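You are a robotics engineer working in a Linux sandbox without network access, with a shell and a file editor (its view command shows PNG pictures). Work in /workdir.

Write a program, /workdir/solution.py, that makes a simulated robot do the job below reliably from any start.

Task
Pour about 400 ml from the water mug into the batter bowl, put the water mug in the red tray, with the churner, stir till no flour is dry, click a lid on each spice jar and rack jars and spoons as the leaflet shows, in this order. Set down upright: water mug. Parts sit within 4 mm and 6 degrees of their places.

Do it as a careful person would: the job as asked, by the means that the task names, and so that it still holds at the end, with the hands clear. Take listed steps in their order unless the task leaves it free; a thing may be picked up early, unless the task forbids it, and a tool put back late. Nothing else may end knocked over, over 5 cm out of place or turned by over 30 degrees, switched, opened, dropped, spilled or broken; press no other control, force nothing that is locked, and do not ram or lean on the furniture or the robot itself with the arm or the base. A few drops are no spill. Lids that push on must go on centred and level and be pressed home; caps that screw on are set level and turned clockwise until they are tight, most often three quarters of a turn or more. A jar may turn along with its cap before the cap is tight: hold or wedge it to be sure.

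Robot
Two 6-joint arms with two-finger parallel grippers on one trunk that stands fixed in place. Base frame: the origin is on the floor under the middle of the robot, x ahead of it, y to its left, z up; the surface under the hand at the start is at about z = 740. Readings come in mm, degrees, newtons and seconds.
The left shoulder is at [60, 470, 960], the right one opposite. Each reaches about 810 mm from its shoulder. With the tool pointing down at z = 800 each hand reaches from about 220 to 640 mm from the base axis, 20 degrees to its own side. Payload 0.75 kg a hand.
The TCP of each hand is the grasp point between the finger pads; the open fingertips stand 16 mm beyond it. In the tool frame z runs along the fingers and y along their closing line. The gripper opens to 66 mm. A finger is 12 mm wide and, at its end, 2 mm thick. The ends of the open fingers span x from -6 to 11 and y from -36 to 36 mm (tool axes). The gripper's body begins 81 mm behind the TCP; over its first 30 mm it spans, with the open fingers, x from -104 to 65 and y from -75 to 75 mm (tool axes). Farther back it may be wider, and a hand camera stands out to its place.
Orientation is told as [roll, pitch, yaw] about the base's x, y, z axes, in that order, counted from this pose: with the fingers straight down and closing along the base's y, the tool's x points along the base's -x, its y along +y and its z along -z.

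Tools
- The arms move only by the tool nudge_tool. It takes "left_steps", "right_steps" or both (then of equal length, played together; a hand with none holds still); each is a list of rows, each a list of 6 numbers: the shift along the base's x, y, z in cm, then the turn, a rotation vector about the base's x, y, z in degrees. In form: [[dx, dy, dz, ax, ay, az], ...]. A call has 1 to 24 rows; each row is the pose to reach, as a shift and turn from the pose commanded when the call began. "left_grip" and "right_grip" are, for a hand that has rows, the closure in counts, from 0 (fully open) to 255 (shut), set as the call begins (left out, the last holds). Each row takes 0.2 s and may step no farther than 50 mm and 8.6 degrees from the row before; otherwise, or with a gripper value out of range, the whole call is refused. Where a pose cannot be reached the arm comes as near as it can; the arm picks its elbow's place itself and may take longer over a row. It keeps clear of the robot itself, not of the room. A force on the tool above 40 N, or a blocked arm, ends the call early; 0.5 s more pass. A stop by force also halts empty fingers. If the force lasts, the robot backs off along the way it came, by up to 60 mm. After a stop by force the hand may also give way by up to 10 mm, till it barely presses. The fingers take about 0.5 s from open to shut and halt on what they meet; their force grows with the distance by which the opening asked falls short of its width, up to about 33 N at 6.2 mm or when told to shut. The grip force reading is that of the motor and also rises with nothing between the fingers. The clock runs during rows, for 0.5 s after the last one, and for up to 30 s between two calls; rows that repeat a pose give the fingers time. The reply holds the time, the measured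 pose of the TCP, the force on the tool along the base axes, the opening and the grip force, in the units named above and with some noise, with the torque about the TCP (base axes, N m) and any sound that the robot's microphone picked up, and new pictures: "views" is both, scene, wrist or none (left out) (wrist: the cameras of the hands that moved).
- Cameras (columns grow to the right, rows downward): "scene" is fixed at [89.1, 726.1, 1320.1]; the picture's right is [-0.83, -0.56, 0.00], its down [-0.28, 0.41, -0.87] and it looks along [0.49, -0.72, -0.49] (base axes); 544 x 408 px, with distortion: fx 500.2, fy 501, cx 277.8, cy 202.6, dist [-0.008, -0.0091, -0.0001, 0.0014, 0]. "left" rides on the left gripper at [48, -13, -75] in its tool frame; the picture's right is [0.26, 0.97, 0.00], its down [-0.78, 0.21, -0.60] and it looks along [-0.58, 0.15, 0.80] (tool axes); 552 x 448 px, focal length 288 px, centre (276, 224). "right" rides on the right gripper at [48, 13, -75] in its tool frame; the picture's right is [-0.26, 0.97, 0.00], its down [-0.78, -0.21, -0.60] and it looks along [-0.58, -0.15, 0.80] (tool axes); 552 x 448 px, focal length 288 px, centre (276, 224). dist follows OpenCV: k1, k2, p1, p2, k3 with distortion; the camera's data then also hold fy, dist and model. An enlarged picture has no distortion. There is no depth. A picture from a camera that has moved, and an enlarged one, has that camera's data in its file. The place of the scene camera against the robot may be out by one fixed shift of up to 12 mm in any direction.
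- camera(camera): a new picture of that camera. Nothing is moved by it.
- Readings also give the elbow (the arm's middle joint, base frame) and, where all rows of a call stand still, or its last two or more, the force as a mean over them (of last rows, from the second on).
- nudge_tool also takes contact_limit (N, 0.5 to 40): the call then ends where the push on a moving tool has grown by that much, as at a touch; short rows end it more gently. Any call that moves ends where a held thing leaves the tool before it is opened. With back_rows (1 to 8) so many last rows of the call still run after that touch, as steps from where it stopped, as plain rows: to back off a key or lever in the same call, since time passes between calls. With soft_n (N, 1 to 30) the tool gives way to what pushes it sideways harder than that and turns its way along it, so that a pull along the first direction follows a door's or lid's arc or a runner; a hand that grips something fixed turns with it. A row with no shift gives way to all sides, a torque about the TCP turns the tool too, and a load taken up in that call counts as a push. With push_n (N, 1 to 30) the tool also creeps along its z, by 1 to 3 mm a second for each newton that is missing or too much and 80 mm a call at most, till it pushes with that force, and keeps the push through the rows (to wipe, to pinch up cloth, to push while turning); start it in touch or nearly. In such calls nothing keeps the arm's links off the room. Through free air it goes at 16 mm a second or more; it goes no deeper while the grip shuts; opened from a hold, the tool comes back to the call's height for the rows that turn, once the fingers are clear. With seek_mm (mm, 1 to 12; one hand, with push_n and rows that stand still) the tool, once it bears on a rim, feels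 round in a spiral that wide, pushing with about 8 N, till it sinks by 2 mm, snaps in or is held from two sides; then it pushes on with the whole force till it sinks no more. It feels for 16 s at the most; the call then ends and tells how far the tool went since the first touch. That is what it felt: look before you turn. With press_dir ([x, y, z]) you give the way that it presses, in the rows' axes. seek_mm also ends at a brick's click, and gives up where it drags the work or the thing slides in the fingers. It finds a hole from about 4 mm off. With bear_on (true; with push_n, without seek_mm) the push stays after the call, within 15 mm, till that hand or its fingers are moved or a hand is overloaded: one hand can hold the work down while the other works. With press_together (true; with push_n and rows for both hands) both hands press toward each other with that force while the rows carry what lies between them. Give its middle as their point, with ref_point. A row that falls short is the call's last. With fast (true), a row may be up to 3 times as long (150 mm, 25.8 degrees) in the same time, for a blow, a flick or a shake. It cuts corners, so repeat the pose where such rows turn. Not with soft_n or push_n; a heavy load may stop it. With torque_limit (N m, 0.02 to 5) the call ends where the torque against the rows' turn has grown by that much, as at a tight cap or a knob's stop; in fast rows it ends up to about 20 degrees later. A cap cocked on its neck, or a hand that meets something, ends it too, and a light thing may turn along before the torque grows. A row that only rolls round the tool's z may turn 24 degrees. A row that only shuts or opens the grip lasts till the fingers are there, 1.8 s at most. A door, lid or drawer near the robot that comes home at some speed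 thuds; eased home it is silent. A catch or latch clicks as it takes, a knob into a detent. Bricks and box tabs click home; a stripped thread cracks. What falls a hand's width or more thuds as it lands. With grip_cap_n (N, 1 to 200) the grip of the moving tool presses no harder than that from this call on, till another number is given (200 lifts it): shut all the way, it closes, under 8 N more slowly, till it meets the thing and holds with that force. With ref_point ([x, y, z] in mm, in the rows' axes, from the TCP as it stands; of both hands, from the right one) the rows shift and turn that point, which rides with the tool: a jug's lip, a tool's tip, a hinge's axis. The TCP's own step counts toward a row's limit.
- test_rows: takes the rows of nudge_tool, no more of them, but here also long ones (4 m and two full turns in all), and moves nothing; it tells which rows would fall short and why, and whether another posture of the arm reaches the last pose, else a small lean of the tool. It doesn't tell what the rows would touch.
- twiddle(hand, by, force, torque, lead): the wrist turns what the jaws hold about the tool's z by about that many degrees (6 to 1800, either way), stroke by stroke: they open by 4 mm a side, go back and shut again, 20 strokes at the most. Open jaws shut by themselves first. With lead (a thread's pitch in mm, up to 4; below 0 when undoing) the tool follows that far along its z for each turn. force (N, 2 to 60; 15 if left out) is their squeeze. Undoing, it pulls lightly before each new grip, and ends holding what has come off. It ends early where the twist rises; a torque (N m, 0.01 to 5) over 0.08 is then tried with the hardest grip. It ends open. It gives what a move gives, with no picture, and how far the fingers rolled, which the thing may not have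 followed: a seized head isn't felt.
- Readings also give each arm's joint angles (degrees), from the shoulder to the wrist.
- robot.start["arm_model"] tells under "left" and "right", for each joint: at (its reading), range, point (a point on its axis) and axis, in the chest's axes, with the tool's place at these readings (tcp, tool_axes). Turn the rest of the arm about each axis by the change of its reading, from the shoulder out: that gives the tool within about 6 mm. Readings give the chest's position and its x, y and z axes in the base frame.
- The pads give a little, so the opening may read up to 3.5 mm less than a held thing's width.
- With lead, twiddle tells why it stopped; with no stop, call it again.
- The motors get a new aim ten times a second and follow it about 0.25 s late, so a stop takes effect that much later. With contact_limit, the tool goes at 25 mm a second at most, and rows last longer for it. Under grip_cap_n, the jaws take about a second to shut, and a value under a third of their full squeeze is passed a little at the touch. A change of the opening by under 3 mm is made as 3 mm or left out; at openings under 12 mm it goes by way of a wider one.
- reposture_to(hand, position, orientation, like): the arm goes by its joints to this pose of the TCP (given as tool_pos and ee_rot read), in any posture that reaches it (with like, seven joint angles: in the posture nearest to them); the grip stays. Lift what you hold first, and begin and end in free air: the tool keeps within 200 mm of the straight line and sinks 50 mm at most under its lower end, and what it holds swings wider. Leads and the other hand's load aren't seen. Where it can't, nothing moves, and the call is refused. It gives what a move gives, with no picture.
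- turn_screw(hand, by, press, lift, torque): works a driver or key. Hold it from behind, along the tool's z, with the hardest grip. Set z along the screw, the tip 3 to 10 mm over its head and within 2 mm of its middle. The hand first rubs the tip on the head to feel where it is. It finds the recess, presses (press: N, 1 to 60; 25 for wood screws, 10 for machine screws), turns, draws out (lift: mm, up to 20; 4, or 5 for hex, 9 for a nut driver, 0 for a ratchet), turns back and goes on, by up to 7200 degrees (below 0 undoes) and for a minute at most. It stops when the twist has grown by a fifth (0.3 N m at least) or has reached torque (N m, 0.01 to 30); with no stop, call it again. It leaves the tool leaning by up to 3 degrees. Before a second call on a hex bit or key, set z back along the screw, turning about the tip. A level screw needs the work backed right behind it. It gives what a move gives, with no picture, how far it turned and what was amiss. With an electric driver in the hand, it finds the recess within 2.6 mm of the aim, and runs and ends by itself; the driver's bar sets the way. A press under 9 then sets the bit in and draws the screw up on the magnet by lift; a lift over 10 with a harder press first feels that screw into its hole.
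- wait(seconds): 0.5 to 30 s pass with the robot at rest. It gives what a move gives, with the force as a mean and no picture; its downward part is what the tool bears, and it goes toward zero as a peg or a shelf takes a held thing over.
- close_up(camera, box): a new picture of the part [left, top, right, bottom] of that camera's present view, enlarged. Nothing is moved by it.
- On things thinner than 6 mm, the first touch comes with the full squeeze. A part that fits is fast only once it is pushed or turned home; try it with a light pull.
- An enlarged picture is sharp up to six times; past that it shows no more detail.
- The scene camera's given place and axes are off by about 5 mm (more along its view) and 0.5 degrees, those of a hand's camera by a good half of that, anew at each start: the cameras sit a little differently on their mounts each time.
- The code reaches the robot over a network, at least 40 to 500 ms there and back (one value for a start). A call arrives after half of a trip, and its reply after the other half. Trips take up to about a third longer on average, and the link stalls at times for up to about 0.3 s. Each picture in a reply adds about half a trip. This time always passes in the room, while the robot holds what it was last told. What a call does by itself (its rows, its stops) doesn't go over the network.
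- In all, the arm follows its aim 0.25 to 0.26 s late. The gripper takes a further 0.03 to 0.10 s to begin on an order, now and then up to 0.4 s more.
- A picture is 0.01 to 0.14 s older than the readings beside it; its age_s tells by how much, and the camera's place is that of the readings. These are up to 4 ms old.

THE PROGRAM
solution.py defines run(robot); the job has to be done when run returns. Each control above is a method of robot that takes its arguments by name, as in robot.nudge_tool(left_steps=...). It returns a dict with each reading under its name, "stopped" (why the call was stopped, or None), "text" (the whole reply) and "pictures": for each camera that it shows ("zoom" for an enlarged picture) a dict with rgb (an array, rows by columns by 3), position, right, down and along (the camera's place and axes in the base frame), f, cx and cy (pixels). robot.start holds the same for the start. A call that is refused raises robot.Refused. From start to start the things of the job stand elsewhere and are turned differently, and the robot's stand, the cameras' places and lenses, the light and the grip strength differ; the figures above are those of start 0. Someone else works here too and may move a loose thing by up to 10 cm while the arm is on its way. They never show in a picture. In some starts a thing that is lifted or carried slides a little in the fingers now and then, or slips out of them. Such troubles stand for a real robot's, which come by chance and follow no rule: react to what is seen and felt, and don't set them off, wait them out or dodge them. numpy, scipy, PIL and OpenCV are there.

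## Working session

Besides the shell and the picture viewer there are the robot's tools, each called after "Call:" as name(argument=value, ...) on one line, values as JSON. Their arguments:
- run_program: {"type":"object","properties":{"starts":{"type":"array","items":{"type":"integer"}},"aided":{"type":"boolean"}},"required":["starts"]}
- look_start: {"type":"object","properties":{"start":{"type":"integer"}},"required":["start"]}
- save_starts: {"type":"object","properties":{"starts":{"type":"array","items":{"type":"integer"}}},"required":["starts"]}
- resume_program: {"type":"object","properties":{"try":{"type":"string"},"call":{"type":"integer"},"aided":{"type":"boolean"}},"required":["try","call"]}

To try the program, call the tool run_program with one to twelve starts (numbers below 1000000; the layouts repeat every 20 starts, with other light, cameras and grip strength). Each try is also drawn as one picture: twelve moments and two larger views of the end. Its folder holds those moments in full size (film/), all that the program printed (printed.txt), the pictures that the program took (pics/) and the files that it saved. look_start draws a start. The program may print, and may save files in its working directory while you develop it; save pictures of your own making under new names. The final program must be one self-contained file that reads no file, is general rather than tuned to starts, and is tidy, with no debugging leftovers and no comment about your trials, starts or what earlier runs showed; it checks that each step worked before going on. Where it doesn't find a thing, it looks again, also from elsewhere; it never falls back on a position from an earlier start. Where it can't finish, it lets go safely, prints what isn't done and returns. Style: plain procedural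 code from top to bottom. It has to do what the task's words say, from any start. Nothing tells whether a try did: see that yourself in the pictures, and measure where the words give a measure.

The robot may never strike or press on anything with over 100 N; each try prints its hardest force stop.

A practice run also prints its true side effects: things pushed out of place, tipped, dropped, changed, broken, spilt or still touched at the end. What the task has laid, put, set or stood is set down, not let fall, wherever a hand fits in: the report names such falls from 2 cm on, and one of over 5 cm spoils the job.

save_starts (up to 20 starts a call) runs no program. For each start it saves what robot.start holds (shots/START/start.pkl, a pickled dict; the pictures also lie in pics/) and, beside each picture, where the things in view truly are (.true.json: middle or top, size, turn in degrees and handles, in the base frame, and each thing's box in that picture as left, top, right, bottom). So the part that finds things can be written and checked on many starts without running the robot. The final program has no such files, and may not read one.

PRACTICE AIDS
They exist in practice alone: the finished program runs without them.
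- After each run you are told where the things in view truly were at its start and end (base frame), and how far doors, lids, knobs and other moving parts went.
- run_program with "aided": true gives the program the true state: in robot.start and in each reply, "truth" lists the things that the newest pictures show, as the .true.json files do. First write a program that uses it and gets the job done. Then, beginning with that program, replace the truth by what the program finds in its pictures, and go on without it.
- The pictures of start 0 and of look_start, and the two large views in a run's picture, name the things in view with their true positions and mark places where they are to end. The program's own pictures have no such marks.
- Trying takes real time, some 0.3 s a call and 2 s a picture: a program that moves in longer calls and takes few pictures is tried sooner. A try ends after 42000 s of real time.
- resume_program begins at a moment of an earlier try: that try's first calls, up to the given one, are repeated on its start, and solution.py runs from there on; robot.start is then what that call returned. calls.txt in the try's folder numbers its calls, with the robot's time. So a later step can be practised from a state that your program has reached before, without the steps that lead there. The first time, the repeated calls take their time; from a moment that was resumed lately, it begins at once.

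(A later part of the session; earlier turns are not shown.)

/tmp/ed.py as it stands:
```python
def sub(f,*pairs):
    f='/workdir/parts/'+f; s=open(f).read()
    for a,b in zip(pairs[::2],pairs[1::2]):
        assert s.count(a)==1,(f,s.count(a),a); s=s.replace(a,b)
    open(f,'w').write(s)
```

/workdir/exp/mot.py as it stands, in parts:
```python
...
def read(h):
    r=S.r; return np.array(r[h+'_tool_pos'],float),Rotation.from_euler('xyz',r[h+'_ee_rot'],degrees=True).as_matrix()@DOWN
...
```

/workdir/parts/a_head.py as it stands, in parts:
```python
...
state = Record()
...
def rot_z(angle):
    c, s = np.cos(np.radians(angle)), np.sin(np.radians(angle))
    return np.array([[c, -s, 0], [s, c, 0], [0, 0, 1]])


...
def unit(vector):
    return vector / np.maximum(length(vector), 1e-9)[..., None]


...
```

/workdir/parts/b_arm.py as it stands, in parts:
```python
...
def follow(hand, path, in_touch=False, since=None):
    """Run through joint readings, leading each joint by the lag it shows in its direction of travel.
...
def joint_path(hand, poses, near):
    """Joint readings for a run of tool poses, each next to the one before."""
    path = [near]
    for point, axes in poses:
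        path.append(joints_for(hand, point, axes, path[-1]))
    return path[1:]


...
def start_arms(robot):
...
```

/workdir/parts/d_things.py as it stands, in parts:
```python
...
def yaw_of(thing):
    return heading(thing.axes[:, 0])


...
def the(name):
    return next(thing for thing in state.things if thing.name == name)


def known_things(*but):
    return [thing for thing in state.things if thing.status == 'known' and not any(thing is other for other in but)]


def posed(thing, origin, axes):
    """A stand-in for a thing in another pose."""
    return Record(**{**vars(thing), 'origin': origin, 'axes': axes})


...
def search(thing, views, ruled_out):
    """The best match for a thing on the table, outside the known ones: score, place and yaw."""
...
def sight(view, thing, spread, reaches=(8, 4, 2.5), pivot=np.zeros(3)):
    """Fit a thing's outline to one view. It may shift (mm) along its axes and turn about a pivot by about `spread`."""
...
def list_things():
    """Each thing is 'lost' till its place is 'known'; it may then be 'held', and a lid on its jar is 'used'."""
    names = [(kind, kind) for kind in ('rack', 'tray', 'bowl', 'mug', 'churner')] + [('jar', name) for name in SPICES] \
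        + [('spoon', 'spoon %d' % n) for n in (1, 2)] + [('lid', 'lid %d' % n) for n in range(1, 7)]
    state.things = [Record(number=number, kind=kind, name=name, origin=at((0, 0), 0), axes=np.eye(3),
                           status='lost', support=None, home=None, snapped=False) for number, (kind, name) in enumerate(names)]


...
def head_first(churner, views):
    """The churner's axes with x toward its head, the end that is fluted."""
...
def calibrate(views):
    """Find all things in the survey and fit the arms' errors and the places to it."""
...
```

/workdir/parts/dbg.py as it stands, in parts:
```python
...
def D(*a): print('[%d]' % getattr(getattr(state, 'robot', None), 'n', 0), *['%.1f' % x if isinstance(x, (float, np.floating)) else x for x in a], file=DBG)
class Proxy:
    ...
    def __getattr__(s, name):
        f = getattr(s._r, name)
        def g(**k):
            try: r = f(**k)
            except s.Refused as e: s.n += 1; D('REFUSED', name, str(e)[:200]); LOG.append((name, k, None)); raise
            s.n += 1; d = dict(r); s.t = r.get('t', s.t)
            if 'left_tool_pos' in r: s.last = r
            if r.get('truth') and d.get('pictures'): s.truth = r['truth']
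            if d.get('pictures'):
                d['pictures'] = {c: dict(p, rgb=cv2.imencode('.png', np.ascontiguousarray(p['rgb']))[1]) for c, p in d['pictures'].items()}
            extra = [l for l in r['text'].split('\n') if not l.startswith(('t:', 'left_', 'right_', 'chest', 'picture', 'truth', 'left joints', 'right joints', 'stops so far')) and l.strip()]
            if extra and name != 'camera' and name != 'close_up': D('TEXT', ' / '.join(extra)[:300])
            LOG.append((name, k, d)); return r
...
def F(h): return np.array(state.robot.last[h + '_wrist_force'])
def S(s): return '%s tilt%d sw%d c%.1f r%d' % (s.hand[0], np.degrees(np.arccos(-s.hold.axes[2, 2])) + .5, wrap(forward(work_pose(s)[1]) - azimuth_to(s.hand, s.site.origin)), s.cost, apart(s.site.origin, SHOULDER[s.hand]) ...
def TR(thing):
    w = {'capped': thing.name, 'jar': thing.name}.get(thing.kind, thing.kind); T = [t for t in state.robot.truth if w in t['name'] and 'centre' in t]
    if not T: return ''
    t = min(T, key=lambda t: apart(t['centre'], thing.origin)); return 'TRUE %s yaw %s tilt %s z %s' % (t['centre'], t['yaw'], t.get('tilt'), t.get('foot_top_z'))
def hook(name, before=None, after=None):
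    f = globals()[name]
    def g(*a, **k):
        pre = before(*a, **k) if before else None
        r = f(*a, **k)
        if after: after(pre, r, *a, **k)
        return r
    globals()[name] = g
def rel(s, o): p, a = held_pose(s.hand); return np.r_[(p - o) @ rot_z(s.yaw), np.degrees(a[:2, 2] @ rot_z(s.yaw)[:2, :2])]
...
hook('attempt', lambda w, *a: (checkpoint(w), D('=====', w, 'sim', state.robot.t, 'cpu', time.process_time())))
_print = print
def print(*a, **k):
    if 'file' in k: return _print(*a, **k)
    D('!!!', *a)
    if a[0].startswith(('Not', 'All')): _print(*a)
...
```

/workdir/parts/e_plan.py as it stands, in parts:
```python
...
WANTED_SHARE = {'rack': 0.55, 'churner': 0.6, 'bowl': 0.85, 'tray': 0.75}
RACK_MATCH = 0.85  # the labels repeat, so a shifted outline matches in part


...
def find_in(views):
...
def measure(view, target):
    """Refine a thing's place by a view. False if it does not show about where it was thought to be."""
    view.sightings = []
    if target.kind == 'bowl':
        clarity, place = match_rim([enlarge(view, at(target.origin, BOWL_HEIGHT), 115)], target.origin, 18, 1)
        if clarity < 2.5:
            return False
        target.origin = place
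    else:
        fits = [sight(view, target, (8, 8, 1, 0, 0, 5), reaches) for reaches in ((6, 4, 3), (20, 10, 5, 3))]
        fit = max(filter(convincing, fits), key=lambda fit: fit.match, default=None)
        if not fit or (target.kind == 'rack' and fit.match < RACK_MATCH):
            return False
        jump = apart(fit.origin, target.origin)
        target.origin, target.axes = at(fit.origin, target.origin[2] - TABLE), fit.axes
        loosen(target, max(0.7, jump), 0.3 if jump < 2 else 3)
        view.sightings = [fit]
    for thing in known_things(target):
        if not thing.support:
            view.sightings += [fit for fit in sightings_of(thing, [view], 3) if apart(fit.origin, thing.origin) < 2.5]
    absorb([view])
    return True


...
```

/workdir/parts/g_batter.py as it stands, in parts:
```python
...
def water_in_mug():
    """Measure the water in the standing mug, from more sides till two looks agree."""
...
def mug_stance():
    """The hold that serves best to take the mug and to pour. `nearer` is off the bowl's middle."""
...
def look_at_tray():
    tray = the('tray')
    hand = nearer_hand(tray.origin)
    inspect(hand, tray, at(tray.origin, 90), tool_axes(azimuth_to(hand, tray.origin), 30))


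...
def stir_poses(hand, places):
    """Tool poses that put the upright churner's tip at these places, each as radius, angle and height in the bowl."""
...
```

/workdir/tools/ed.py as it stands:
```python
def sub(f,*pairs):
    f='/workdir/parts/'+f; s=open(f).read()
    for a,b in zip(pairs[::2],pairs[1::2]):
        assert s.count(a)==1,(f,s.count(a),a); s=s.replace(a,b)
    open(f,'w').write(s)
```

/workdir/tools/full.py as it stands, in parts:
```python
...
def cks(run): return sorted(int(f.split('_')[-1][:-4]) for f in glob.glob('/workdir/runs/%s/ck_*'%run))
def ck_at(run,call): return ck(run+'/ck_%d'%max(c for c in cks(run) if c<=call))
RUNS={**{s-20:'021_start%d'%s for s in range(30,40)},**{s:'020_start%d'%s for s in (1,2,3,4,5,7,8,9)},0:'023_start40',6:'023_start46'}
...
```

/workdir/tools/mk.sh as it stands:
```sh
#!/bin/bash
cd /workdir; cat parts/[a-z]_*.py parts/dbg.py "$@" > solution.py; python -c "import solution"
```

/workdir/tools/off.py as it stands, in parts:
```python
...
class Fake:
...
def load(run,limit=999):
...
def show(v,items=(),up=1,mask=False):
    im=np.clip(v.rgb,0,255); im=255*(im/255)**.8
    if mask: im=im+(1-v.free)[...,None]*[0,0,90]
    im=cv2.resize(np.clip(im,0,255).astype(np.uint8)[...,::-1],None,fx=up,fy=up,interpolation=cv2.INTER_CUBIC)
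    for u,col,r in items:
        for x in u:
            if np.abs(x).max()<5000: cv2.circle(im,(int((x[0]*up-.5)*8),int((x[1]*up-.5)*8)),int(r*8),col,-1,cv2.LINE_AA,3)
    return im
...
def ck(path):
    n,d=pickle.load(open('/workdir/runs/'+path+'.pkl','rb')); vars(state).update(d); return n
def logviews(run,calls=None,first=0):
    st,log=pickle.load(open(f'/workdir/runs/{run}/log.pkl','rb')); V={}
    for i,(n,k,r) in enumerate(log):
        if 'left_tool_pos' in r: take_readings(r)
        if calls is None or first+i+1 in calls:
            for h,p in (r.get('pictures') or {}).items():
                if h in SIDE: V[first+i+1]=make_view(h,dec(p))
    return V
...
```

```bash
cd /workdir; grep -n "FIND\|!!!" runs/023_start57/dbg.txt | cut -c1-150 | sed -n 1,40p; sed -n 110,454p parts/d_things.py
```

```text
17:[70] !!! While trying to stir the batter: no hand reaches both the churner and the bowl.
18:[71] !!! While trying to stir the batter: no hand reaches both the churner and the bowl.
19:[71] !!! While trying to stir the batter: no hand reaches both the churner and the bowl.
20:[71] !!! While trying to stir the batter: no hand reaches both the churner and the bowl.
21:[71] !!! While trying to stir the batter: no hand reaches both the churner and the bowl.
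206:[476] !!! While trying to rack the mustard jar: the mustard jar sticks in its hole.
212:[496] !!! While trying to rack the mustard jar: the mustard has moved.
234:[588] !!! While trying to rack the mustard jar: the mustard does not go in.
241:[615] !!! While trying to rack the mustard jar: the mustard is not where it was.
242:[623] FIND 3 []
313:[782] !!! While trying to rack spoon 2: the rack is not where it was.
314:[795] FIND 3 [('rack', 'lost')]
315:[825] FIND 10 [('rack', 'lost')]
316:[854] FIND 10 [('rack', 'lost')]
318:[856] !!! While trying to rack spoon 2: the spoon 2 is not in the fingers.
319:[866] FIND 3 [('rack', 'missing')]
320:[866] !!! While trying to rack spoon 2: the rack has not been found.
321:[866] !!! While trying to rack spoon 2: the rack has not been found.
322:[866] !!! While trying to rack spoon 2: the rack has not been found.
323:[866] !!! While trying to rack spoon 2: the rack has not been found.
325:[866] !!! While trying to rack spoon 1: the rack has not been found.
326:[866] !!! While trying to rack spoon 1: the rack has not been found.
327:[866] !!! While trying to rack spoon 1: the rack has not been found.
328:[866] !!! While trying to rack spoon 1: the rack has not been found.
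329:[866] !!! While trying to rack spoon 1: the rack has not been found.
330:[866] !!! While trying to rack spoon 1: the rack has not been found.
332:[870] !!! Not done: stir the batter; rack spoon 2; rack spoon 1.

def plan_view(views, colour, height):
    """How much each table cell looks like a colour at this height, over all views."""
    grid = table_grid(CELL) + height * UP
    total, seen = np.zeros(grid.shape[:2]), np.zeros(grid.shape[:2])
    for view in views:
        pixels, rays = project(view, grid), view.place - grid
        weight = sample(view.free, pixels) * np.clip(2.5 * unit(rays)[..., 2] - 1, 0, 1)
        total += weight * sample(likeness(view.colour, colour), pixels)
        seen += weight
    return total / (seen + 0.1)


def search(thing, views, ruled_out):
    """The best match for a thing on the table, outside the known ones: score, place and yaw."""
    grid = table_grid(CELL)
    room = np.ones(grid.shape[:2], bool)
    for place in ruled_out:
        room &= length(grid - at(place, 0)) > 30
    if state.leaflet:
        local = to_local(state.leaflet, grid)
        room &= (local[..., 0] < -10) | (abs(local[..., 1]) > LEAFLET_HALF + 10)
    for other in known_things():
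        if other is not thing.support and other.support is not thing:
            room &= side_distance(other, grid) > 8
    patches = PATCHES[thing.kind]
    maps = {key: plan_view(views, key[0] or thing.name, key[1]) for key in {patch[1:3] for patch in patches}}
    reach = max(max(-patch[3], patch[4]) + patch[5] + patch[7] for patch in patches)
    x, y = np.mgrid[-reach // CELL:1 - -reach // CELL, -reach // CELL:1 - -reach // CELL] * CELL
    best = (-9, None, 0)
    for yaw in SEARCH_TURNS.get(thing.kind, [0]):
        u, v, _ = np.tensordot(rot_z(-yaw), [x, y, 0 * x], 1)
        kernels = dict.fromkeys(maps, 0)
        for weight, colour, height, x0, x1, half, inner, outer in patches:
            gap = box_distance(u, v, x0, x1, -half, half)
            patch = (gap >= inner) & (gap <= outer)
            kernels[colour, height] = kernels[colour, height] + weight * patch / patch.sum()
        score = room * sum(cv2.filter2D(maps[key], -1, kernels[key], borderType=cv2.BORDER_CONSTANT) for key in maps)
        cell = np.unravel_index(score.argmax(), score.shape)
        if score[cell] > best[0]:
            best = (score[cell], grid[cell], yaw)
    return best


# ---------------------------------------------------------------- outlines
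# An outline is a list of pieces: colour inside, points, their tangents and outward directions.

def arc(colour, radius, height, angles, centre=(0, 0)):
    out = np.array([direction(angle) for angle in angles])
    return colour, np.r_[centre, height] + radius * out, np.cross(UP, out), out


def line(colour, start, end, out, count):
    start, end = np.array(start, float), np.array(end, float)
    points = np.linspace(start, end, count + 2)[1:-1]
    return colour, points, np.tile(unit(end - start), (count, 1)), np.tile(np.array(out, float), (count, 1))


def rod(colour, start, end, radius, eye, count):
    """Both sides of a round bar as seen from the eye."""
    start, end = np.array(start, float), np.array(end, float)
    along = unit(end - start)
    toward = eye - start - along * ((eye - start) @ along)
    sine = min(radius / length(toward), 0.9)
    outs = [sine * unit(toward) + s * np.sqrt(1 - sine ** 2) * np.cross(along, unit(toward)) for s in (1, -1)]
    return [line(colour, start + radius * out, end + radius * out, out, count) for out in outs]


def round_end(colour, rings, end, eye):
    """The tip of a turned shaft that lies along x, as seen from the eye."""
    points = np.array([(x, radius * np.cos(a), SHAFT_HEIGHT + radius * np.sin(a))
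                       for x, radius in rings for a in np.radians(np.arange(0, 360, 5))])
    ray = unit(points.mean(0) - eye)
    aside = unit(np.cross(ray, (end, 0, 0)))
    outs = np.array([np.cos(a) * np.cross(aside, ray) + np.sin(a) * aside for a in np.radians(np.linspace(-45, 45, 7))])
    return colour, points[(points @ outs.T).argmax(0)], np.cross(ray, outs), outs


def outline(thing, eye):
    """The edges of a thing that show from the eye, all in the thing's frame."""
    around = np.arange(0, 360, 12)
    if thing.kind == 'lid':
        return [arc('steel', LID_RADIUS, LID_HEIGHT, around)]
    if thing.kind == 'bowl':
        return [arc(None, BOWL_RIM, BOWL_HEIGHT, around)]
    if thing.kind == 'capped':
        return [arc('steel', LID_RADIUS, CAPPED_HEIGHT, around)]
    if thing.kind == 'jar':
        if np.hypot(eye[0], eye[1]) < 0.3 * (eye[2] - SPICE_HEIGHT):
            return [arc(thing.name, SPICE_RADIUS, SPICE_HEIGHT, around)]
        return [arc(thing.name, SPICE_RADIUS, SPICE_HEIGHT, heading(eye) + np.linspace(105, 255, 16))] \
            + rod(thing.name, (0, 0, 24), (0, 0, 38), JAR_RADIUS, eye, 4)
    if thing.kind == 'mug':
        return [arc('rim', MUG_RIM, MUG_HEIGHT, np.arange(20, 341, 8))] + rod(None, (48, 0, 113), (68, 0, 112), 5.5, eye, 4)
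    if thing.kind == 'tray':
        return [line('red', rot_z(a) @ (58, -40, 9), rot_z(a) @ (58, 40, 9), direction(a), 7) for a in range(0, 360, 90)]
    if thing.kind == 'churner':
        return rod('wood', (-84, 0, SHAFT_HEIGHT), (76, 0, SHAFT_HEIGHT), 7.5, eye, 12) \
            + [round_end('wood', rings, end, eye) for end, rings in CHURNER_ENDS.items()]
    if thing.kind == 'spoon':
        corners = np.r_[SPOON_RIM, SPOON_RIM[-2::-1] * [1, -1, 1]]
        return [line('china', a, b, unit(np.cross(UP, b - a)), 2) for a, b in zip(corners, corners[1:])]
    pieces = [line('teak', (-159, 72, RACK_TOP), (47, 72, RACK_TOP), (0, 1, 0), 14)]
    if eye[0] > -159:
        pieces.append(line('teak', (-158.5, -72, RACK_TOP), (-158.5, 72, RACK_TOP), (-1, 0, 0), 10))
    for x, y in HOLES.values():
        a, b, c, d = np.array([x, y - 33, RACK_TOP]) + np.array([[-1, -1, 0], [1, -1, 0], [1, 1, 0], [-1, 1, 0]]) * LABEL
        pieces += [line('pale', a, b, (0, -1, 0), 5), line('pale', b, c, (1, 0, 0), 3),
                   line('pale', c, d, (0, 1, 0), 5), line('pale', d, a, (-1, 0, 0), 3)]
    return pieces


def trace(view, colour, points, tangents, outs, reach):
    """Look for an edge across each point of an outline: its pixel, the normal, and whether it was found."""
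    pixels = project(view, points)
    normals = unit(project(view, points + 0.2 * tangents) - pixels)[:, ::-1] * [1, -1]
    normals *= np.sign(((project(view, points + 0.2 * outs) - pixels) * normals).sum(1))[:, None]
    steps = np.arange(-reach - 3, reach + 3.01, 0.5)
    across = pixels[:, None] + steps[:, None] * normals[:, None]
    rgb = sample(view.rgb, across)
    contrast = np.pad(length(rgb[:, 2:] - rgb[:, :-2]), ((0, 0), (1, 1)))
    if colour:
        colours = sample(view.colour, across)
        inside = colours[..., 2] / 1.6 if colour == 'pale' else likeness(colours, colour)
        drop = inside[:, 2:-10] - inside[:, 10:-2]
    else:
        drop = contrast[:, 6:-6] / 25
    index = np.arange(len(points))
    peak = (drop * (1 - 0.4 * (steps[6:-6] / reach) ** 2)).argmax(1)
    found = drop[index, peak] > 0.2
    window = peak[:, None] + np.arange(3, 10)
    peak = window[index, contrast[index[:, None], window].argmax(1)]
    before, top, after = (contrast[index, peak + k] for k in (-1, 0, 1))
    offset = steps[peak] + 0.5 * np.clip(0.5 * (before - after) / np.minimum(before - 2 * top + after, -1e-6), -1, 1)
    edges = pixels + offset[:, None] * normals
    return edges, normals, found & (sample(view.free, edges) > 0.99)


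def edge_misfit(view, points, edges, normals):
    """Pixels from projected points to their edges, and how that changes as each point moves."""
    seen = (points - view.place) @ view.axes
    slope = np.c_[normals, -(normals * seen[:, :2]).sum(1) / seen[:, 2]] * view.f / seen[:, 2:]
    return ((project(view, points) - edges) * normals).sum(1), slope @ view.axes.T


def shows_past(view, vessel, points):
    """Which points a jar or the mug leaves in sight."""
    radius, top = BULK[vessel.kind][0][4:]
    rays = view.place - points
    nearest = ((vessel.origin - points) * rays)[..., :2].sum(-1) / np.maximum((rays[..., :2] ** 2).sum(-1), 1)
    over_top = (vessel.origin[2] + top - points[..., 2]) / np.maximum(rays[..., 2], 1)
    passing = points + np.clip(nearest, 0, np.maximum(over_top, 0))[..., None] * rays - vessel.origin
    return (over_top <= 0) | (length(passing[..., :2]) > radius + 2)


def in_sight(view, thing, points):
    """Which points of a thing show in a view, with no jar or mug in front of them."""
    shown = shows(view, points)
    for other in known_things():
        if other.kind in ('jar', 'capped', 'mug') and other.number != thing.number:
            shown &= shows_past(view, other, points)
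    return shown


def sight(view, thing, spread, reaches=(8, 4, 2.5), pivot=np.zeros(3)):
    """Fit a thing's outline to one view. It may shift (mm) along its axes and turn about a pivot by about `spread`."""
    fit = Record(origin=thing.origin, axes=thing.axes, thing=thing)
    change = np.zeros(6)
    prior = np.maximum(np.array(spread, float), 1e-3) ** -2
    for reach in reaches:
        pieces = outline(thing, to_local(fit, view.place))
        local = np.concatenate([piece[1] for piece in pieces])
        shown = in_sight(view, thing, to_world(fit, local))
        if shown.sum() < 10:
            return None
        traced = [trace(view, colour, to_world(fit, p), t @ fit.axes.T, o @ fit.axes.T, reach if colour else min(reach, 3))
                  for colour, p, t, o in pieces]
        edges, normals, found = (np.concatenate(part) for part in zip(*traced))
        found &= shown
        for _ in range(3):
            misfit, slope = edge_misfit(view, to_world(fit, local), edges, normals)
            slope = slope @ fit.axes
            rows = np.c_[slope, np.radians(np.cross(local - pivot, slope))]
            weighted = rows.T * found / (1 + (3 * misfit / reach) ** 2)
            change = change - np.linalg.solve(weighted @ rows + np.diag(prior), weighted @ misfit + prior * change)
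            fit.axes = thing.axes @ turn(change[3:])
            fit.origin = to_world(thing, pivot + change[:3]) - fit.axes @ pivot
    good = found & (abs(misfit) < 0.6 + 2 * EDGE_NOISE[thing.kind])
    fit.local, fit.edges, fit.normals = local[good], edges[good], normals[good]
    fit.shown, fit.match = shown.mean(), good.sum() / shown.sum()
    return fit


def convincing(fit):
    return fit is not None and fit.match > 0.6 and fit.shown * fit.match > {'rack': 0.15, 'tray': 0.3}.get(fit.thing.kind, 0.45)


def loosen(thing, shift, yaw):
    """Forget where a thing is to within this much."""
    index = 34 + 3 * thing.number + np.arange(3)
    state.spread[index, index] += np.array([shift, shift, yaw]) ** 2


def absorb(views):
    """Refine the arms' errors and the things' places by the sightings in these views."""
    prior = np.linalg.inv(state.spread)
    moved = np.zeros(len(prior))
    jitter = np.diag(np.array([0.4] * 3 + [np.radians(0.08)] * 3) ** -2)
    for width in (8, 4, 2, 1.2):
        information, pull = prior.copy(), prior @ moved
        for view in views:
            rows, misfits, weights = [], [], []
            for fit in view.sightings:
                points = to_world(fit.thing, fit.local)
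                misfit, slope = edge_misfit(view, points, fit.edges, fit.normals)
                row = np.zeros((len(points), 6 + len(prior)))
                row[:, :6] = -np.c_[slope, np.cross(points - view.place, slope)]
                row[:, 40 + 3 * fit.thing.number:][:, :3] = \
                    np.c_[slope[:, :2], np.radians(np.cross(points - fit.thing.origin, slope)[:, 2])]
                noise = EDGE_NOISE[fit.thing.kind]
                misfit -= BLUR_SHARE * misfit.mean()
                rows.append(row - BLUR_SHARE * row.mean(0))
                misfits.append(misfit)
                weights.append(0.3 / noise ** 2 / (1 + (misfit / (width * 2 * noise)) ** 2))
            if not rows:
                continue
            rows = np.concatenate(rows)
            rows[:, 6:][:, error_slice(view.hand)] = rows[:, :6] @ camera_slopes(view)
            weighted = rows.T * np.concatenate(weights)
            square, push = weighted @ rows, weighted @ np.concatenate(misfits)
            share = square[6:, :6] @ np.linalg.inv(square[:6, :6] + jitter)
            information += square[6:, 6:] - share @ square[:6, 6:]
            pull += push[6:] - share @ push[:6]
        step = -np.linalg.solve(information, pull)
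        moved += step
        adjust_errors(step, views)
        for thing, (x, y, yaw) in zip(state.things, step[34:].reshape(-1, 3)):
            thing.origin, thing.axes = thing.origin + [x, y, 0], rot_z(yaw) @ thing.axes
    state.spread = np.linalg.inv(information)


def list_things():
    """Each thing is 'lost' till its place is 'known'; it may then be 'held', and a lid on its jar is 'used'."""
    names = [(kind, kind) for kind in ('rack', 'tray', 'bowl', 'mug', 'churner')] + [('jar', name) for name in SPICES] \
        + [('spoon', 'spoon %d' % n) for n in (1, 2)] + [('lid', 'lid %d' % n) for n in range(1, 7)]
    state.things = [Record(number=number, kind=kind, name=name, origin=at((0, 0), 0), axes=np.eye(3),
                           status='lost', support=None, home=None, snapped=False) for number, (kind, name) in enumerate(names)]


def sightings_of(thing, views, shift):
    fits = [sight(view, thing, (shift, shift, shift / 2, 0, 0, shift / 2)) for view in views
            if thing.kind != 'bowl' and unit(view.place - thing.origin)[2] > 0.5]
    return [fit for fit in fits if convincing(fit)]


def match_rim(views, origin, reach, step):
    """Search near a place for the faint rim of the glass bowl: how clearly it shows, and where the bowl stands."""
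    shifts = np.arange(-reach, reach + 0.1, step)
    places = origin + np.stack(np.meshgrid(shifts, shifts, [0]), -1).reshape(-1, 1, 3)
    outs = np.array([direction(angle) for angle in range(0, 360, 3)])
    total, count = 0, 20
    for view in views:
        rings = [places + (BOWL_RIM + out) * outs + (BOWL_HEIGHT - 2) * UP for out in (-0.7, 1.3, 3, 5)]
        rim, edge, near, far = (sample(view.rgb, project(view, ring)) for ring in rings)
        shown = shows(view, rings[1])
        total = total + ((np.minimum(length(rim - edge), 14) - np.minimum(length(near - far), 14)) * shown).sum(1)
        count = count + shown.sum(1)
    return (total / count).max(), places[(total / count).argmax(), 0]


def head_first(churner, views):
    """The churner's axes with x toward its head, the end that is fluted."""
    roughness = {}
    for end in (1, -1):
        patch = to_world(churner, [[(end * x, y, 26) for y in np.linspace(-9, 9, 19)] for x in (96, 100, 104)])
        looks = [sample(view.colour, project(view, patch))[..., 2].mean(0) for view in views
                 if shows(view, patch).all() and unit(view.place - patch[1, 9])[2] > 0.7]
        roughness[end] = np.mean([abs(np.diff(look[::2], 2)).mean() for look in looks] or [np.nan])
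    return churner.axes @ rot_z(180 if roughness[-1] > roughness[1] else 0)


def handle_first(mug, views):
    """The mug's axes with x toward its handle: a bar that differs from what lies on both its sides."""
    yaws = np.arange(0, 360, 3)
    points = mug.origin + MUG_HANDLE[:, :1] * np.array([direction(yaw) for yaw in yaws])[:, None] + MUG_HANDLE[:, 1:] * UP
    total, count = np.zeros(len(yaws)), 12
    for view in views:
        if unit(view.place - mug.origin)[2] > 0.5:
            aside = 10 * unit(np.cross(np.gradient(points, axis=1), points - view.place))
            bar, left, right = (sample(view.colour, project(view, points + k * aside)) * [3, 3, 1] for k in (0, 1, -1))
            to_left, to_right, between = np.minimum(length(np.array([bar - left, bar - right, left - right])), 0.6)
            shown = shows(view, points + aside) & shows(view, points - aside) & shows_past(view, mug, points)
            total, count = total + ((np.minimum(to_left, to_right) - between / 2) * shown).sum(1), count + shown.sum(1)
    return rot_z(yaws[(total / count).argmax()])


def place_things(views):
    """Search the views for all lost things. Gives those that were found."""
    lost = [thing for thing in state.things if thing.status == 'lost']
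    for thing in lost:
        ruled_out = []
        if thing.kind == 'spoon' and thing.home:
            thing.support = the('rack')
        if thing.kind == 'bowl' and thing.home:
            clarity, place = match_rim([view for view in views if unit(view.place - thing.origin)[2] > 0.7][:3]
                                       or views[:1], thing.origin, 110, 2)
            if clarity > 1.8:
                thing.origin, thing.status = place, 'known'
        while thing.status == 'lost' and len(ruled_out) < 3:
            score, place, yaw = search(thing, views, ruled_out)
            if score < 0.22:
                break
            ruled_out.append(place)
            trial = posed(thing, place, rot_z(yaw))
            if thing.support and side_distance(thing.support, place) < 0:
                trial.origin = at(place, RACK_FLOOR if thing.support.kind == 'rack' else TRAY_FLOOR)
            else:
                trial.support = None
            if thing.kind == 'mug':
                trial.axes = handle_first(trial, views)
            if thing.kind == 'bowl' or sightings_of(trial, views, 8):
                thing.origin, thing.support, thing.status = trial.origin, trial.support, 'known'
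                thing.axes = head_first(trial, views) if thing.kind == 'churner' else trial.axes
    return [thing for thing in lost if thing.status == 'known']


def find_leaflet(views):
    state.leaflet = None
    score, place, yaw = search(Record(kind='leaflet', support=None), views, [])
    if score > 0.3:
        state.leaflet = Record(origin=place, axes=rot_z(yaw))


def calibrate(views):
    """Find all things in the survey and fit the arms' errors and the places to it."""
    calibrate_roughly(views)
    for _ in range(2):
        list_things()
        find_leaflet(views)
        place_things(views)
        for shift in (8, 2):
            state.spread = np.diag(np.r_[np.tile(ERROR_SPREAD, 2), np.full(3 * len(state.things), 20)] ** 2)
            for view in views:
                view.sightings = [fit for thing in known_things() for fit in sightings_of(thing, [view], shift)]
            absorb(views)
```

```bash
cd /workdir && cat tools/off.py | head -50; cat > /tmp/r.py <<'EOF'
exec(open('/workdir/tools/full.py').read())
np.set_printoptions(precision=1,suppress=True)
run='023_start57'
for a,b in ((783,795),(796,825),(826,854)):
    ck_at(run,782); V=list(logviews(run,range(a,b+1)).values()); rack=the('rack'); print('was',rack.origin,yaw_of(rack),len(V))
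    rack.status='lost'
    s=search(rack,V,[]); print(s)
    trial=posed(rack,s[1],rot_z(s[2]))
    for v in V:
        f=sight(v,trial,(8,8,4,0,0,4)); print('  ',f and ('%.2f %.2f'%(f.match,f.shown),f.origin,round(yaw_of(f),1)),'%.2f'%unit(v.place-trial.origin)[2])
    find_in(V); print(rack.status,rack.origin,yaw_of(rack))
EOF
python /tmp/r.py; grep "seen rack" runs/023_start57/dbg.txt | tail -2
```

```text
# offline helpers: exec this, then load(run)
import pickle,json,sys,glob,time
for _f in sorted(glob.glob('/workdir/parts/[a-c]_*.py'))+sorted(glob.glob('/workdir/parts/d_*.py')): exec(compile(open(_f).read(),_f,'exec'))
np.set_printoptions(precision=2, suppress=True, linewidth=200)
def dec(p): return dict(p,rgb=cv2.imdecode(p['rgb'],1)) if p['rgb'].ndim<3 else p
class Fake:
    def __init__(s,st): s.start=st
    def reposture_to(s,**k): return s.start
def load(run,limit=999):
    st,log=pickle.load(open(f'/workdir/runs/{run}/log.pkl','rb')); start_arms(Fake(st)); state.views=[]; state.things=[]; state.table_colour={}
    truth={}
    for t in st.get('truth',[]): truth[(t['name'],tuple(t.get('centre',t.get('top'))))]=t
    for n,k,r in log:
        if 'left_tool_pos' in r: take_readings(r)
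        for t in r.get('truth',[]): truth[(t['name'],tuple(t.get('centre',t.get('top'))))]=t
        if n=='camera' and k['camera']!='scene' and len(state.views)<limit: state.views.append(make_view(k['camera'],dec(r['pictures'][k['camera']])))
    state.log=log
    return list(truth.values())
def show(v,items=(),up=1,mask=False):
    im=np.clip(v.rgb,0,255); im=255*(im/255)**.8
    if mask: im=im+(1-v.free)[...,None]*[0,0,90]
    im=cv2.resize(np.clip(im,0,255).astype(np.uint8)[...,::-1],None,fx=up,fy=up,interpolation=cv2.INTER_CUBIC)
    for u,col,r in items:
        for x in u:
            if np.abs(x).max()<5000: cv2.circle(im,(int((x[0]*up-.5)*8),int((x[1]*up-.5)*8)),int(r*8),col,-1,cv2.LINE_AA,3)
    return im
def sheet(ims,cols,name='view/a.png',s=1):
    H=max(i.shape[0] for i in ims); W=max(i.shape[1] for i in ims); o=np.zeros((-(-len(ims)//cols)*H,cols*W,3),np.uint8)
    for k,i in enumerate(ims): o[k//cols*H:k//cols*H+i.shape[0],k%cols*W:k%cols*W+i.shape[1]]=i
    cv2.imwrite('/workdir/'+name,cv2.resize(o,None,fx=s,fy=s,interpolation=cv2.INTER_AREA))
def ck(path):
    n,d=pickle.load(open('/workdir/runs/'+path+'.pkl','rb')); vars(state).update(d); return n
def logviews(run,calls=None,first=0):
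    st,log=pickle.load(open(f'/workdir/runs/{run}/log.pkl','rb')); V={}
    for i,(n,k,r) in enumerate(log):
        if 'left_tool_pos' in r: take_readings(r)
        if calls is None or first+i+1 in calls:
            for h,p in (r.get('pictures') or {}).items():
                if h in SIDE: V[first+i+1]=make_view(h,dec(p))
    return V
def over(v,t,f=None,**k):
    it=[(project(v,to_world(t,np.concatenate([p[1] for p in outline(t,to_local(t,v.place))]))),(255,0,0),1)]
    return show(v,it+([(f.edges,(0,0,255),1)] if f else []),**k)
was [ 619.5 -179.5  740. ] -92.52258447129365 3
(np.float64(0.18572637903515066), array([ 612.5, -175. ,  740. ]), np.int64(-94))
   ('1.00 0.43', array([ 620.3, -180.2,  740.1]), np.float64(-92.4)) 0.66
   ('1.00 0.48', array([ 620.8, -180.5,  739.3]), np.float64(-92.6)) 0.68
   ('1.00 0.45', array([ 620.8, -180.7,  739.5]), np.float64(-92.7)) 0.61
lost [ 619.5 -179.5  740. ] -92.52258447129365
was [ 619.5 -179.5  740. ] -92.52258447129365 10
(np.float64(0.16868645006617664), array([ 582.5, -182.5,  740. ]), np.int64(-76))
   None 0.84
   None 0.68
   None 0.58
   ('0.10 0.64', array([ 579.1, -178.4,  736.6]), np.float64(-76.3)) 0.66
   None 0.66
   None 0.54
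   None 0.46
   ('0.35 0.67', array([ 554.6, -182.1,  736.4]), np.float64(-91.8)) 0.56
   ('0.11 0.67', array([ 588.6, -187.7,  742.5]), np.float64(-74.8)) 0.42
   None 0.46
lost [ 619.5 -179.5  740. ] -92.52258447129365
was [ 619.5 -179.5  740. ] -92.52258447129365 10
(np.float64(0.1292614049038458), array([ 595. , -167.5,  740. ]), np.int64(-92))
   ('0.65 0.14', array([ 589.4, -179.1,  739.1]), np.float64(-92.4)) 0.80
   None 0.66
   None 0.61
   ('0.21 0.26', array([ 584. , -167.3,  736.8]), np.float64(-89.9)) 0.59
   ('0.25 0.29', array([ 586.6, -166.7,  738.6]), np.float64(-91.6)) 0.65
   ('0.33 0.22', array([ 591.5, -175.6,  741.6]), np.float64(-92.5)) 0.59
   ('0.28 0.26', array([ 585.8, -171.1,  739.6]), np.float64(-90.7)) 0.48
   None 0.62
   ('0.24 0.49', array([ 592.8, -167.4,  740.9]), np.float64(-92.7)) 0.48
   None 0.53
lost [ 619.5 -179.5  740. ] -92.52258447129365
[697]   seen rack [ 619.8 -179.8] -92.6 TRUE [615.0, -174.0, 754.0] yaw -92.0 tilt 0 z [740.0, 768.0]
[749]   seen rack [ 619.5 -179.3] -92.5 TRUE [615.0, -174.0, 754.0] yaw -92.0 tilt 0 z [740.0, 768.0]
```

```bash
cd /workdir && cat > /tmp/ed2.py <<'EOF'
exec(open('/workdir/tools/ed.py').read())
sub('d_things.py',
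'''    return fit is not None and fit.match > 0.6 and fit.shown * fit.match > {'rack': 0.15, 'tray': 0.3}.get(fit.thing.kind, 0.45)
''','''    """The rack's labels repeat, so it has to match closely, but little of it need show."""
    match, share = {'rack': (0.85, 0.15), 'tray': (0.6, 0.3)}.get(fit and fit.thing.kind, (0.6, 0.45))
    return fit is not None and fit.match > match and fit.shown * fit.match > share
''',
'''def place_things(views):
    """Search the views for all lost things. Gives those that were found."""
    lost = [thing for thing in state.things if thing.status == 'lost']
    for thing in lost:
        ruled_out = []
''','''def guesses(thing, views):
    """Places and axes that a lost thing may have. Jars hide much of a rack that is in use."""
    ruled_out, in_use = [], thing.kind == 'rack' and thing.home
    if in_use:
        yield thing.origin, thing.axes
    for _ in range(3):
        score, place, yaw = search(thing, views, ruled_out)
        if score < (0.1 if in_use else 0.22):
            return
        ruled_out.append(place)
        yield place, rot_z(yaw)


def place_things(views):
    """Search the views for all lost things. Gives those that were found."""
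    lost = [thing for thing in state.things if thing.status == 'lost']
    for thing in lost:
''',
'''        while thing.status == 'lost' and len(ruled_out) < 3:
            score, place, yaw = search(thing, views, ruled_out)
            if score < 0.22:
                break
            ruled_out.append(place)
            trial = posed(thing, place, rot_z(yaw))
''','''                continue
        for place, axes in guesses(thing, views):
            trial = posed(thing, place, axes)
''',
'''                thing.axes = head_first(trial, views) if thing.kind == 'churner' else trial.axes
''','''                thing.axes = head_first(trial, views) if thing.kind == 'churner' else trial.axes
                break
''')
sub('e_plan.py',
"RACK_MATCH = 0.85  # the labels repeat, so a shifted outline matches in part\n","",
"        if not fit or (target.kind == 'rack' and fit.match < RACK_MATCH):\n","        if not fit:\n")
EOF
python /tmp/ed2.py; sed -i 's/print(s)$/print(s); rack.home=rack.home/' /tmp/r.py; python /tmp/r.py | grep -v "^   "; cat > /tmp/q.py <<'EOF'
exec(open('/workdir/tools/full.py').read())
np.set_printoptions(precision=1,suppress=True)
for L in [int(a) for a in sys.argv[1:]]:
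    run=RUNS[L]; n=ck(run+'/ck_%d'%cks(run)[1]); was={t.name:t.origin for t in state.things}
    st,log=pickle.load(open(f'/workdir/runs/{run}/log.pkl','rb')); start_arms(Fake(st)); list_things(); state.leaflet=None
    V=list(logviews(run,range(1,n+1)).values()); calibrate(V); r=the('rack')
    print(L,len(V),len(known_things()),'rack',r.origin-was['rack'],['%.2f'%f.match for v in V for f in v.sightings if f.thing is r],flush=True)
EOF
(python /tmp/q.py 0 1 2 3 4 5 6 7 8 9 > /tmp/o1 2>&1 &  python /tmp/q.py 10 11 12 13 14 15 16 17 18 19 > /tmp/o2 2>&1; wait); cat /tmp/o1 /tmp/o2 | tr -d "'"
```

```text
was [ 619.5 -179.5  740. ] -92.52258447129365 3
(np.float64(0.18572637903515066), array([ 612.5, -175. ,  740. ]), np.int64(-94))
known [ 620.7 -180.5  740. ] -92.56247258250977
was [ 619.5 -179.5  740. ] -92.52258447129365 10
(np.float64(0.16868645006617664), array([ 582.5, -182.5,  740. ]), np.int64(-76))
known [ 620.4 -180.6  740. ] -92.52362775861212
was [ 619.5 -179.5  740. ] -92.52258447129365 10
(np.float64(0.1292614049038458), array([ 595. , -167.5,  740. ]), np.int64(-92))
known [ 620.6 -180.8  740. ] -92.45915745666971
0 20 19 rack [ 0.3 -0.5  0. ] [1.00, 0.95, 1.00, 1.00, 1.00, 1.00]
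1 20 19 rack [ 0.1 -0.1  0. ] [1.00, 1.00, 1.00, 0.99, 0.98, 1.00]
2 20 19 rack [ 0.3 -0.4  0. ] [1.00, 1.00, 0.97, 0.99, 0.98, 0.94]
3 20 19 rack [ 0.2 -0.   0. ] [1.00, 1.00, 0.92, 1.00, 0.96, 1.00, 0.96, 1.00, 0.98]
4 20 19 rack [ 0.1 -0.3  0. ] [1.00, 0.99, 0.93, 0.99, 0.96, 1.00, 1.00]
5 20 19 rack [ 0.4 -0.1  0. ] [1.00, 0.96, 0.96, 1.00, 1.00, 0.98]
6 20 19 rack [ 0.1 -0.1  0. ] [1.00, 1.00, 0.93, 0.99, 1.00, 0.97]
7 20 19 rack [ 0.5 -0.4  0. ] [1.00, 1.00, 0.98, 0.94, 1.00, 0.92]
8 20 19 rack [ 0.5 -0.5  0. ] [0.98, 0.99, 0.97, 0.98, 1.00, 0.96]
9 20 19 rack [ 0.4 -0.2  0. ] [1.00, 1.00, 1.00, 1.00, 0.98]
10 20 19 rack [-0.1  0.2  0. ] [1.00, 0.99, 0.98, 0.99, 0.97, 0.88]
11 20 19 rack [0.2 0.3 0. ] [1.00, 1.00, 0.98, 1.00, 0.98, 1.00, 0.96, 1.00, 0.98]
12 20 19 rack [0.3 0.5 0. ] [1.00, 1.00, 0.96, 0.97, 1.00, 1.00, 1.00]
13 20 19 rack [ 0.8 -0.4  0. ] [0.93, 0.99, 1.00, 0.98, 1.00]
14 20 19 rack [-0.1  0.   0. ] [1.00, 1.00, 0.97, 1.00, 0.97, 0.97]
15 20 19 rack [0.2 0.1 0. ] [1.00, 1.00, 0.96, 1.00, 0.94, 1.00, 1.00, 1.00, 1.00, 0.93]
16 20 19 rack [ 0.5 -0.5  0. ] [1.00, 0.98, 0.94, 1.00, 0.99, 0.96]
17 20 19 rack [ 0.1 -0.1  0. ] [1.00, 1.00, 0.96, 0.97, 1.00, 1.00, 0.96]
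18 20 19 rack [ 0.1 -0.6  0. ] [1.00, 1.00, 0.97, 1.00, 1.00, 1.00, 0.96]
19 20 19 rack [ 0.6 -0.2  0. ] [1.00, 0.98, 1.00, 0.97, 0.98, 1.00]
```

```bash
cd /workdir && cat > exp/dry.py <<'EOF'
# dry variant: the mug is only measured, the churner stays above the flour
SWITCH = open('/workdir/dev_switch').read()
def pour():
    D('water', water_in_mug()); s = mug_stance(); D('mug stance', S(s), s.nearer); look_at_tray()
def swirl(hand):
    follow(hand, joint_path(hand, stir_poses(hand, [(56, a, 110) for a in np.arange(0, 720, 360 / 14)]), state.arms[hand].q), in_touch=True)
_dry = dry_flour
def dry_flour(hand): _dry(hand); return 0
EOF
python - <<'EOF'
s=open('/workdir/parts/dbg.py').read()
s=s.replace("""        def g(**k):
            try: r = f(**k)""","""        def g(**k):
            if s.n > 1500: raise RuntimeError('call cap')
            try: r = f(**k)""")
s=s.replace("_print = print","""hook('push', lambda t, l: (t.origin.copy(), yaw_of(t), D('PUSH', t.name, len(l), l[0], l[-1], TR(t))), lambda p, r, t, l: D('  pushed', t.name, p[0][:2], p[1], '->', t.origin[:2], yaw_of(t), TR(t)))
hook('probe', None, lambda p, r, s, m: D('  probe', r, rel(s, m), F(s.hand)))
_print = print""")
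open('/workdir/parts/dbg.py','w').write(s)
EOF
tools/mk.sh exp/dry.py; cat parts/g_batter.py
```

```text
# ---------------------------------------------------------------- the batter

POUR, POUR_SHORT = 400.0, 35.0  # ml: what is asked, and how much less will still do
MUG_DEPTHS = np.arange(2.5, MUG_HEIGHT)
MUG_BORE = np.maximum(36.6 + 0.0165 * MUG_DEPTHS, 41.5 - 0.36 * (MUG_HEIGHT - MUG_DEPTHS))
FLOW_HEAD = 3.0  # how far the water stands over the lip when it has all but stopped running
PINCH_GIVE = 2.5  # how much farther the mug tips than the fingers
STIR_RADIUS = 56.0
BATTER_LEVEL, BATTER_RADIUS = 42.0, 66.0


def water_up_to(level):
    return np.pi * np.sum(MUG_BORE ** 2 * np.clip(level - MUG_DEPTHS + 0.5, 0, 1)) / 1000


def water_kept(tilt):
    """How much stays in the mug at a tilt."""
    c, s = np.cos(np.radians(tilt)), np.sin(np.radians(tilt))
    surface = np.max(MUG_DEPTHS * c - MUG_BORE * s) + FLOW_HEAD
    half_angle = np.arccos(np.clip((MUG_DEPTHS * c - surface) / s / MUG_BORE, -1, 1))
    return np.sum(MUG_BORE ** 2 * (half_angle - np.sin(2 * half_angle) / 2)) / 1000


def tilt_keeping(water):
    tilts = np.arange(88, 4.9, -0.5)
    return np.interp(water, [water_kept(tilt) for tilt in tilts], tilts, left=96)


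def water_line(view, mug):
    """The height of the sharpest edge on the mug's far inner wall, and how sharp it is."""
    levels = np.arange(4, 120, 0.5)
    outs = np.array([direction(heading(mug.origin - view.place) + angle) for angle in range(-70, 71, 4)])
    wall = mug.origin + np.interp(levels, MUG_DEPTHS, MUG_BORE)[:, None, None] * outs + levels[:, None, None] * UP
    pixels = project(view, wall)
    inward = unit(pixels - project(view, wall + UP))
    logs = np.log(view.rgb + 4)
    steps = [sample(logs, pixels + k * inward) for k in (-6, -2, 2, 6)]
    edge = steps[2] - steps[1] - (steps[1] - steps[0] + steps[3] - steps[2]) / 2
    sharpness = length(np.mean(np.clip(edge, -0.15, 0.15) * shows(view, wall)[..., None], axis=1))
    return levels[sharpness.argmax()], sharpness.max()


def water_in_mug():
    """Measure the water in the standing mug, from more sides till two looks agree."""
    mug, levels = the('mug'), []
    hand = nearer_hand(mug.origin)
    set_gap(hand, FULL_GAP)
    for swerve, tilt in ((0, 5), (30, 6), (-30, 6), (0, 14), (20, 20), (-20, 20), (0, 28)):
        q = eye_pose(hand, mug.origin + 120 * UP, 175, azimuth_to(hand, mug.origin) + swerve, tilt)
        if strain(q) == np.inf or path_clearance(hand, [q]) < 15:
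            continue
        travel(hand, q)
        view = take_view(hand)
        if not measure(view, mug):
            if levels:
                continue
            lose(mug)
        level, _ = water_line(enlarge(view, mug.origin + 100 * UP, 55), mug)
        agreeing = [other for other in levels if abs(other - level) < 4]
        if agreeing:
            return water_up_to(np.mean(agreeing + [level]))
        levels.append(level)
    raise Trouble('the water in the mug could not be measured')


def pour_pose(stance, tilt):
    """The mug's pose while pouring. Its foot stays over the bowl as long as water could run down its wall."""
    outward = azimuth_to(stance.hand, the('bowl').origin)
    middle, way = the('bowl').origin - stance.nearer * direction(outward), outward - 85 * stance.hold.side
    ahead = np.interp(tilt, [0, 25, 35, 45, 55, 65, 80], [-50, 0, 12, 17, 5, -20, -30])
    angle = np.radians(max(tilt, 1))
    height = max(92 + min((ahead + 98) / np.tan(angle), MUG_HEIGHT * np.cos(angle)), 118)
    height += np.interp(tilt, [0, 25, 60, 80], [30, 11, 5, 0])
    frame = rot_z(way) @ rot_y(tilt)
    return at(middle + ahead * direction(way), height) - frame @ [MUG_RIM, 0, MUG_HEIGHT], frame @ stance.hold.lip.T


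def pour_strain(stance, last_tilt):
    """How awkward the pour is with this hold."""
    hand, hold = stance.hand, stance.hold
    poses = [pour_pose(stance, tilt) for tilt in np.linspace(0, last_tilt, 14)]
    path = np.array(joint_path(hand, [(origin + axes @ hold.point, axes @ hold.axes) for origin, axes in poses], np.zeros(6)))
    if not all(map(within_limits, path)) or abs(np.diff(path, axis=0)).max() > 30 or abs(path[:, 3]).max() > 130:
        return np.inf
    points = np.concatenate(arm_points(hand, path, 5) + tuple(origin + bulk_points(the('mug')) @ axes.T for origin, axes in poses))
    if clearance(points, known_things(the('mug'), the('bowl'))) < 10:
        return np.inf
    return max(0, 45 - path[:, 2].min()) / 7 + max(0, 20 - abs(path[:, 4]).min()) / 5


def tip_mug(stance, water, rest):
    """Bring the mug over the bowl, tip it till only the rest of its water is left, and right it again."""
    hand = stance.hand
    first = max(tilt_keeping(water) - 12, 2)
    last = tilt_keeping(rest) - PINCH_GIVE

    def path(tilts):
        return joint_path(hand, [carry_pose(hand, *pour_pose(stance, tilt)) for tilt in tilts], state.arms[hand].q)

    # This far out the shoulder can hold the full mug but not lift it, so it only sinks.
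    start = np.array(path(np.arange(0, first, 2)))
    start[:, 1] = np.minimum.accumulate(start[::-1, 1])[::-1]
    travel(hand, start[0])
    check_load(hand)
    state.pours += 1
    follow(hand, start)
    for tilts in (np.arange(first, last, 1.6), [last] * 5, [last] * 4, np.linspace(last, 0, 24)[1:]):
        follow(hand, path(tilts))
    check_load(hand)


def mug_stance():
    """The hold that serves best to take the mug and to pour. `nearer` is off the bowl's middle."""
    mug, choices = the('mug'), []
    for pick in stances_at(mug, site_of(mug), HOLDS['mug']):
        swerve = abs(wrap(forward(work_pose(pick)[1]) - azimuth_to(pick.hand, mug.origin)))
        if swerve < 30:
            cost = pick.cost + pick.hold.cost + swerve / 10
            for nearer in (0, 12, 24):
                stance = Record(**vars(pick), nearer=nearer)
                choices.append((cost + nearer / 14 + pour_strain(stance, 88), stance))
    cost, stance = min(choices, key=lambda choice: choice[0], default=(np.inf, None))
    if cost == np.inf:
        raise Trouble('no hold of the mug reaches over the bowl')
    return stance


def pour():
    """Pour what is still missing, set the mug down and measure what is left in it."""
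    mug, bowl = the('mug'), the('bowl')
    need(mug, bowl)
    water = water_in_mug()
    state.water = state.water or water
    while state.water - water < POUR - POUR_SHORT and water > 10:
        if state.pours > 1:
            raise Trouble('only %d ml have been poured' % (state.water - water))
        stance = mug_stance()
        pick_up(mug, stance)
        watch(OTHER[stance.hand], bowl)
        tip_mug(stance, water, state.water - POUR)
        put_aside(stance.hand)
        water = water_in_mug()


def in_tray():
    return abs(to_local(the('tray'), the('mug').origin)[:2]).max() < 10


def look_at_tray():
    tray = the('tray')
    hand = nearer_hand(tray.origin)
    inspect(hand, tray, at(tray.origin, 90), tool_axes(azimuth_to(hand, tray.origin), 30))


def mug_to_tray():
    mug, tray = the('mug'), the('tray')
    need(mug, tray)
    if not in_tray():
        look_at_tray()
        put = fetch(mug, make_site(tray.origin + TRAY_FLOOR * UP, None, tray))
        set_down(put)
        inspect(put.hand, mug, *work_pose(put))
        look_at_tray()
    if not in_tray():
        raise Trouble('the mug is off the middle of the tray')


def stir_poses(hand, places):
    """Tool poses that put the upright churner's tip at these places, each as radius, angle and height in the bowl."""
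    bowl = the('bowl').origin
    fingers = rot_y(90) @ state.arms[hand].grasp.axes[2]
    axes = rot_z(azimuth_to(hand, bowl) - heading(fingers)) @ rot_y(90)
    return [carry_pose(hand, at(bowl + radius * direction(angle), height) - axes @ [114, 0, SHAFT_HEIGHT], axes)
            for radius, angle, height in places]


def swirl(hand):
    """Stir outward from the middle, so that the head passes through all the floating flour."""
    turns = np.arange(0, 12, 1 / 14)
    radii = np.interp(turns, [0, 0.5, 5, 10, 12], [0, 12, 40, STIR_RADIUS, STIR_RADIUS])
    places = [(0, 0, 80), (0, 0, 50)] + list(zip(radii, 360 * turns, np.interp(radii, [45, 56], [28, 33]))) \
        + [(35, 0, 36), (10, 0, 45), (0, 0, 70)]
    follow(hand, joint_path(hand, stir_poses(hand, places), state.arms[hand].q), in_touch=True)
    follow(hand, joint_path(hand, stir_poses(hand, [(0, 0, 70)] * 8 + [(0, 0, 90), (0, 0, 110)]), state.arms[hand].q))


def dry_flour(hand):
    """The share of the batter's surface that is still white."""
    bowl = the('bowl')
    set_gap(hand, FULL_GAP)
    spots = np.stack(np.meshgrid(*[np.arange(-BATTER_RADIUS, BATTER_RADIUS)] * 2, [BATTER_LEVEL]), -1)[:, :, 0]
    inside, shares = length(spots[..., :2]) < BATTER_RADIUS, []
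    for swerve in (-20, 20):
        poses = [eye_pose(hand, at(bowl.origin, 45), 270, azimuth_to(hand, bowl.origin) + swerve, tilt) for tilt in range(0, 40, 6)]
        travel(hand, min(poses, key=lambda q: strain(q) + abs(q[1] + q[2] + q[4] - 180) / 10))
        view = take_view(hand)
        if not measure(view, bowl):
            lose(bowl)
        view = enlarge(view, at(bowl.origin, BATTER_LEVEL), 85)
        colours = sample(view.colour, project(view, bowl.origin + spots))
        white = (colours[..., 1] > -0.13) & (colours[..., 2] > 0.25) & inside & shows(view, bowl.origin + spots)
        shares.append(cv2.morphologyEx(white.astype(np.uint8), cv2.MORPH_OPEN, np.ones((3, 3))).sum() / inside.sum())
    return min(shares)


def stir():
    churner, bowl = the('churner'), the('bowl')
    need(churner, bowl)
    picks = stances_at(churner, site_of(churner), HOLDS['churner'])
    picks = [pick for pick in picks if apart(SHOULDER[pick.hand], bowl.origin) < 745]
    if not picks:
        raise Trouble('no hand reaches both the churner and the bowl')
    hand = picks[0].hand
    pick_up(churner, picks[0])
    inspect(hand, bowl, at(bowl.origin, 60), tool_axes(azimuth_to(hand, bowl.origin), 42))
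    travel(hand, joints_for(hand, *stir_poses(hand, [(0, 0, 110)])[0]))
    check_load(hand)
    swirl(hand)
    put_aside(hand)
    inspect(hand, churner, *work_pose(picks[0]))
    share = dry_flour(hand)
    if share > 0.01:
        raise Trouble('dry flour still covers %d%% of the batter' % round(100 * share))
```

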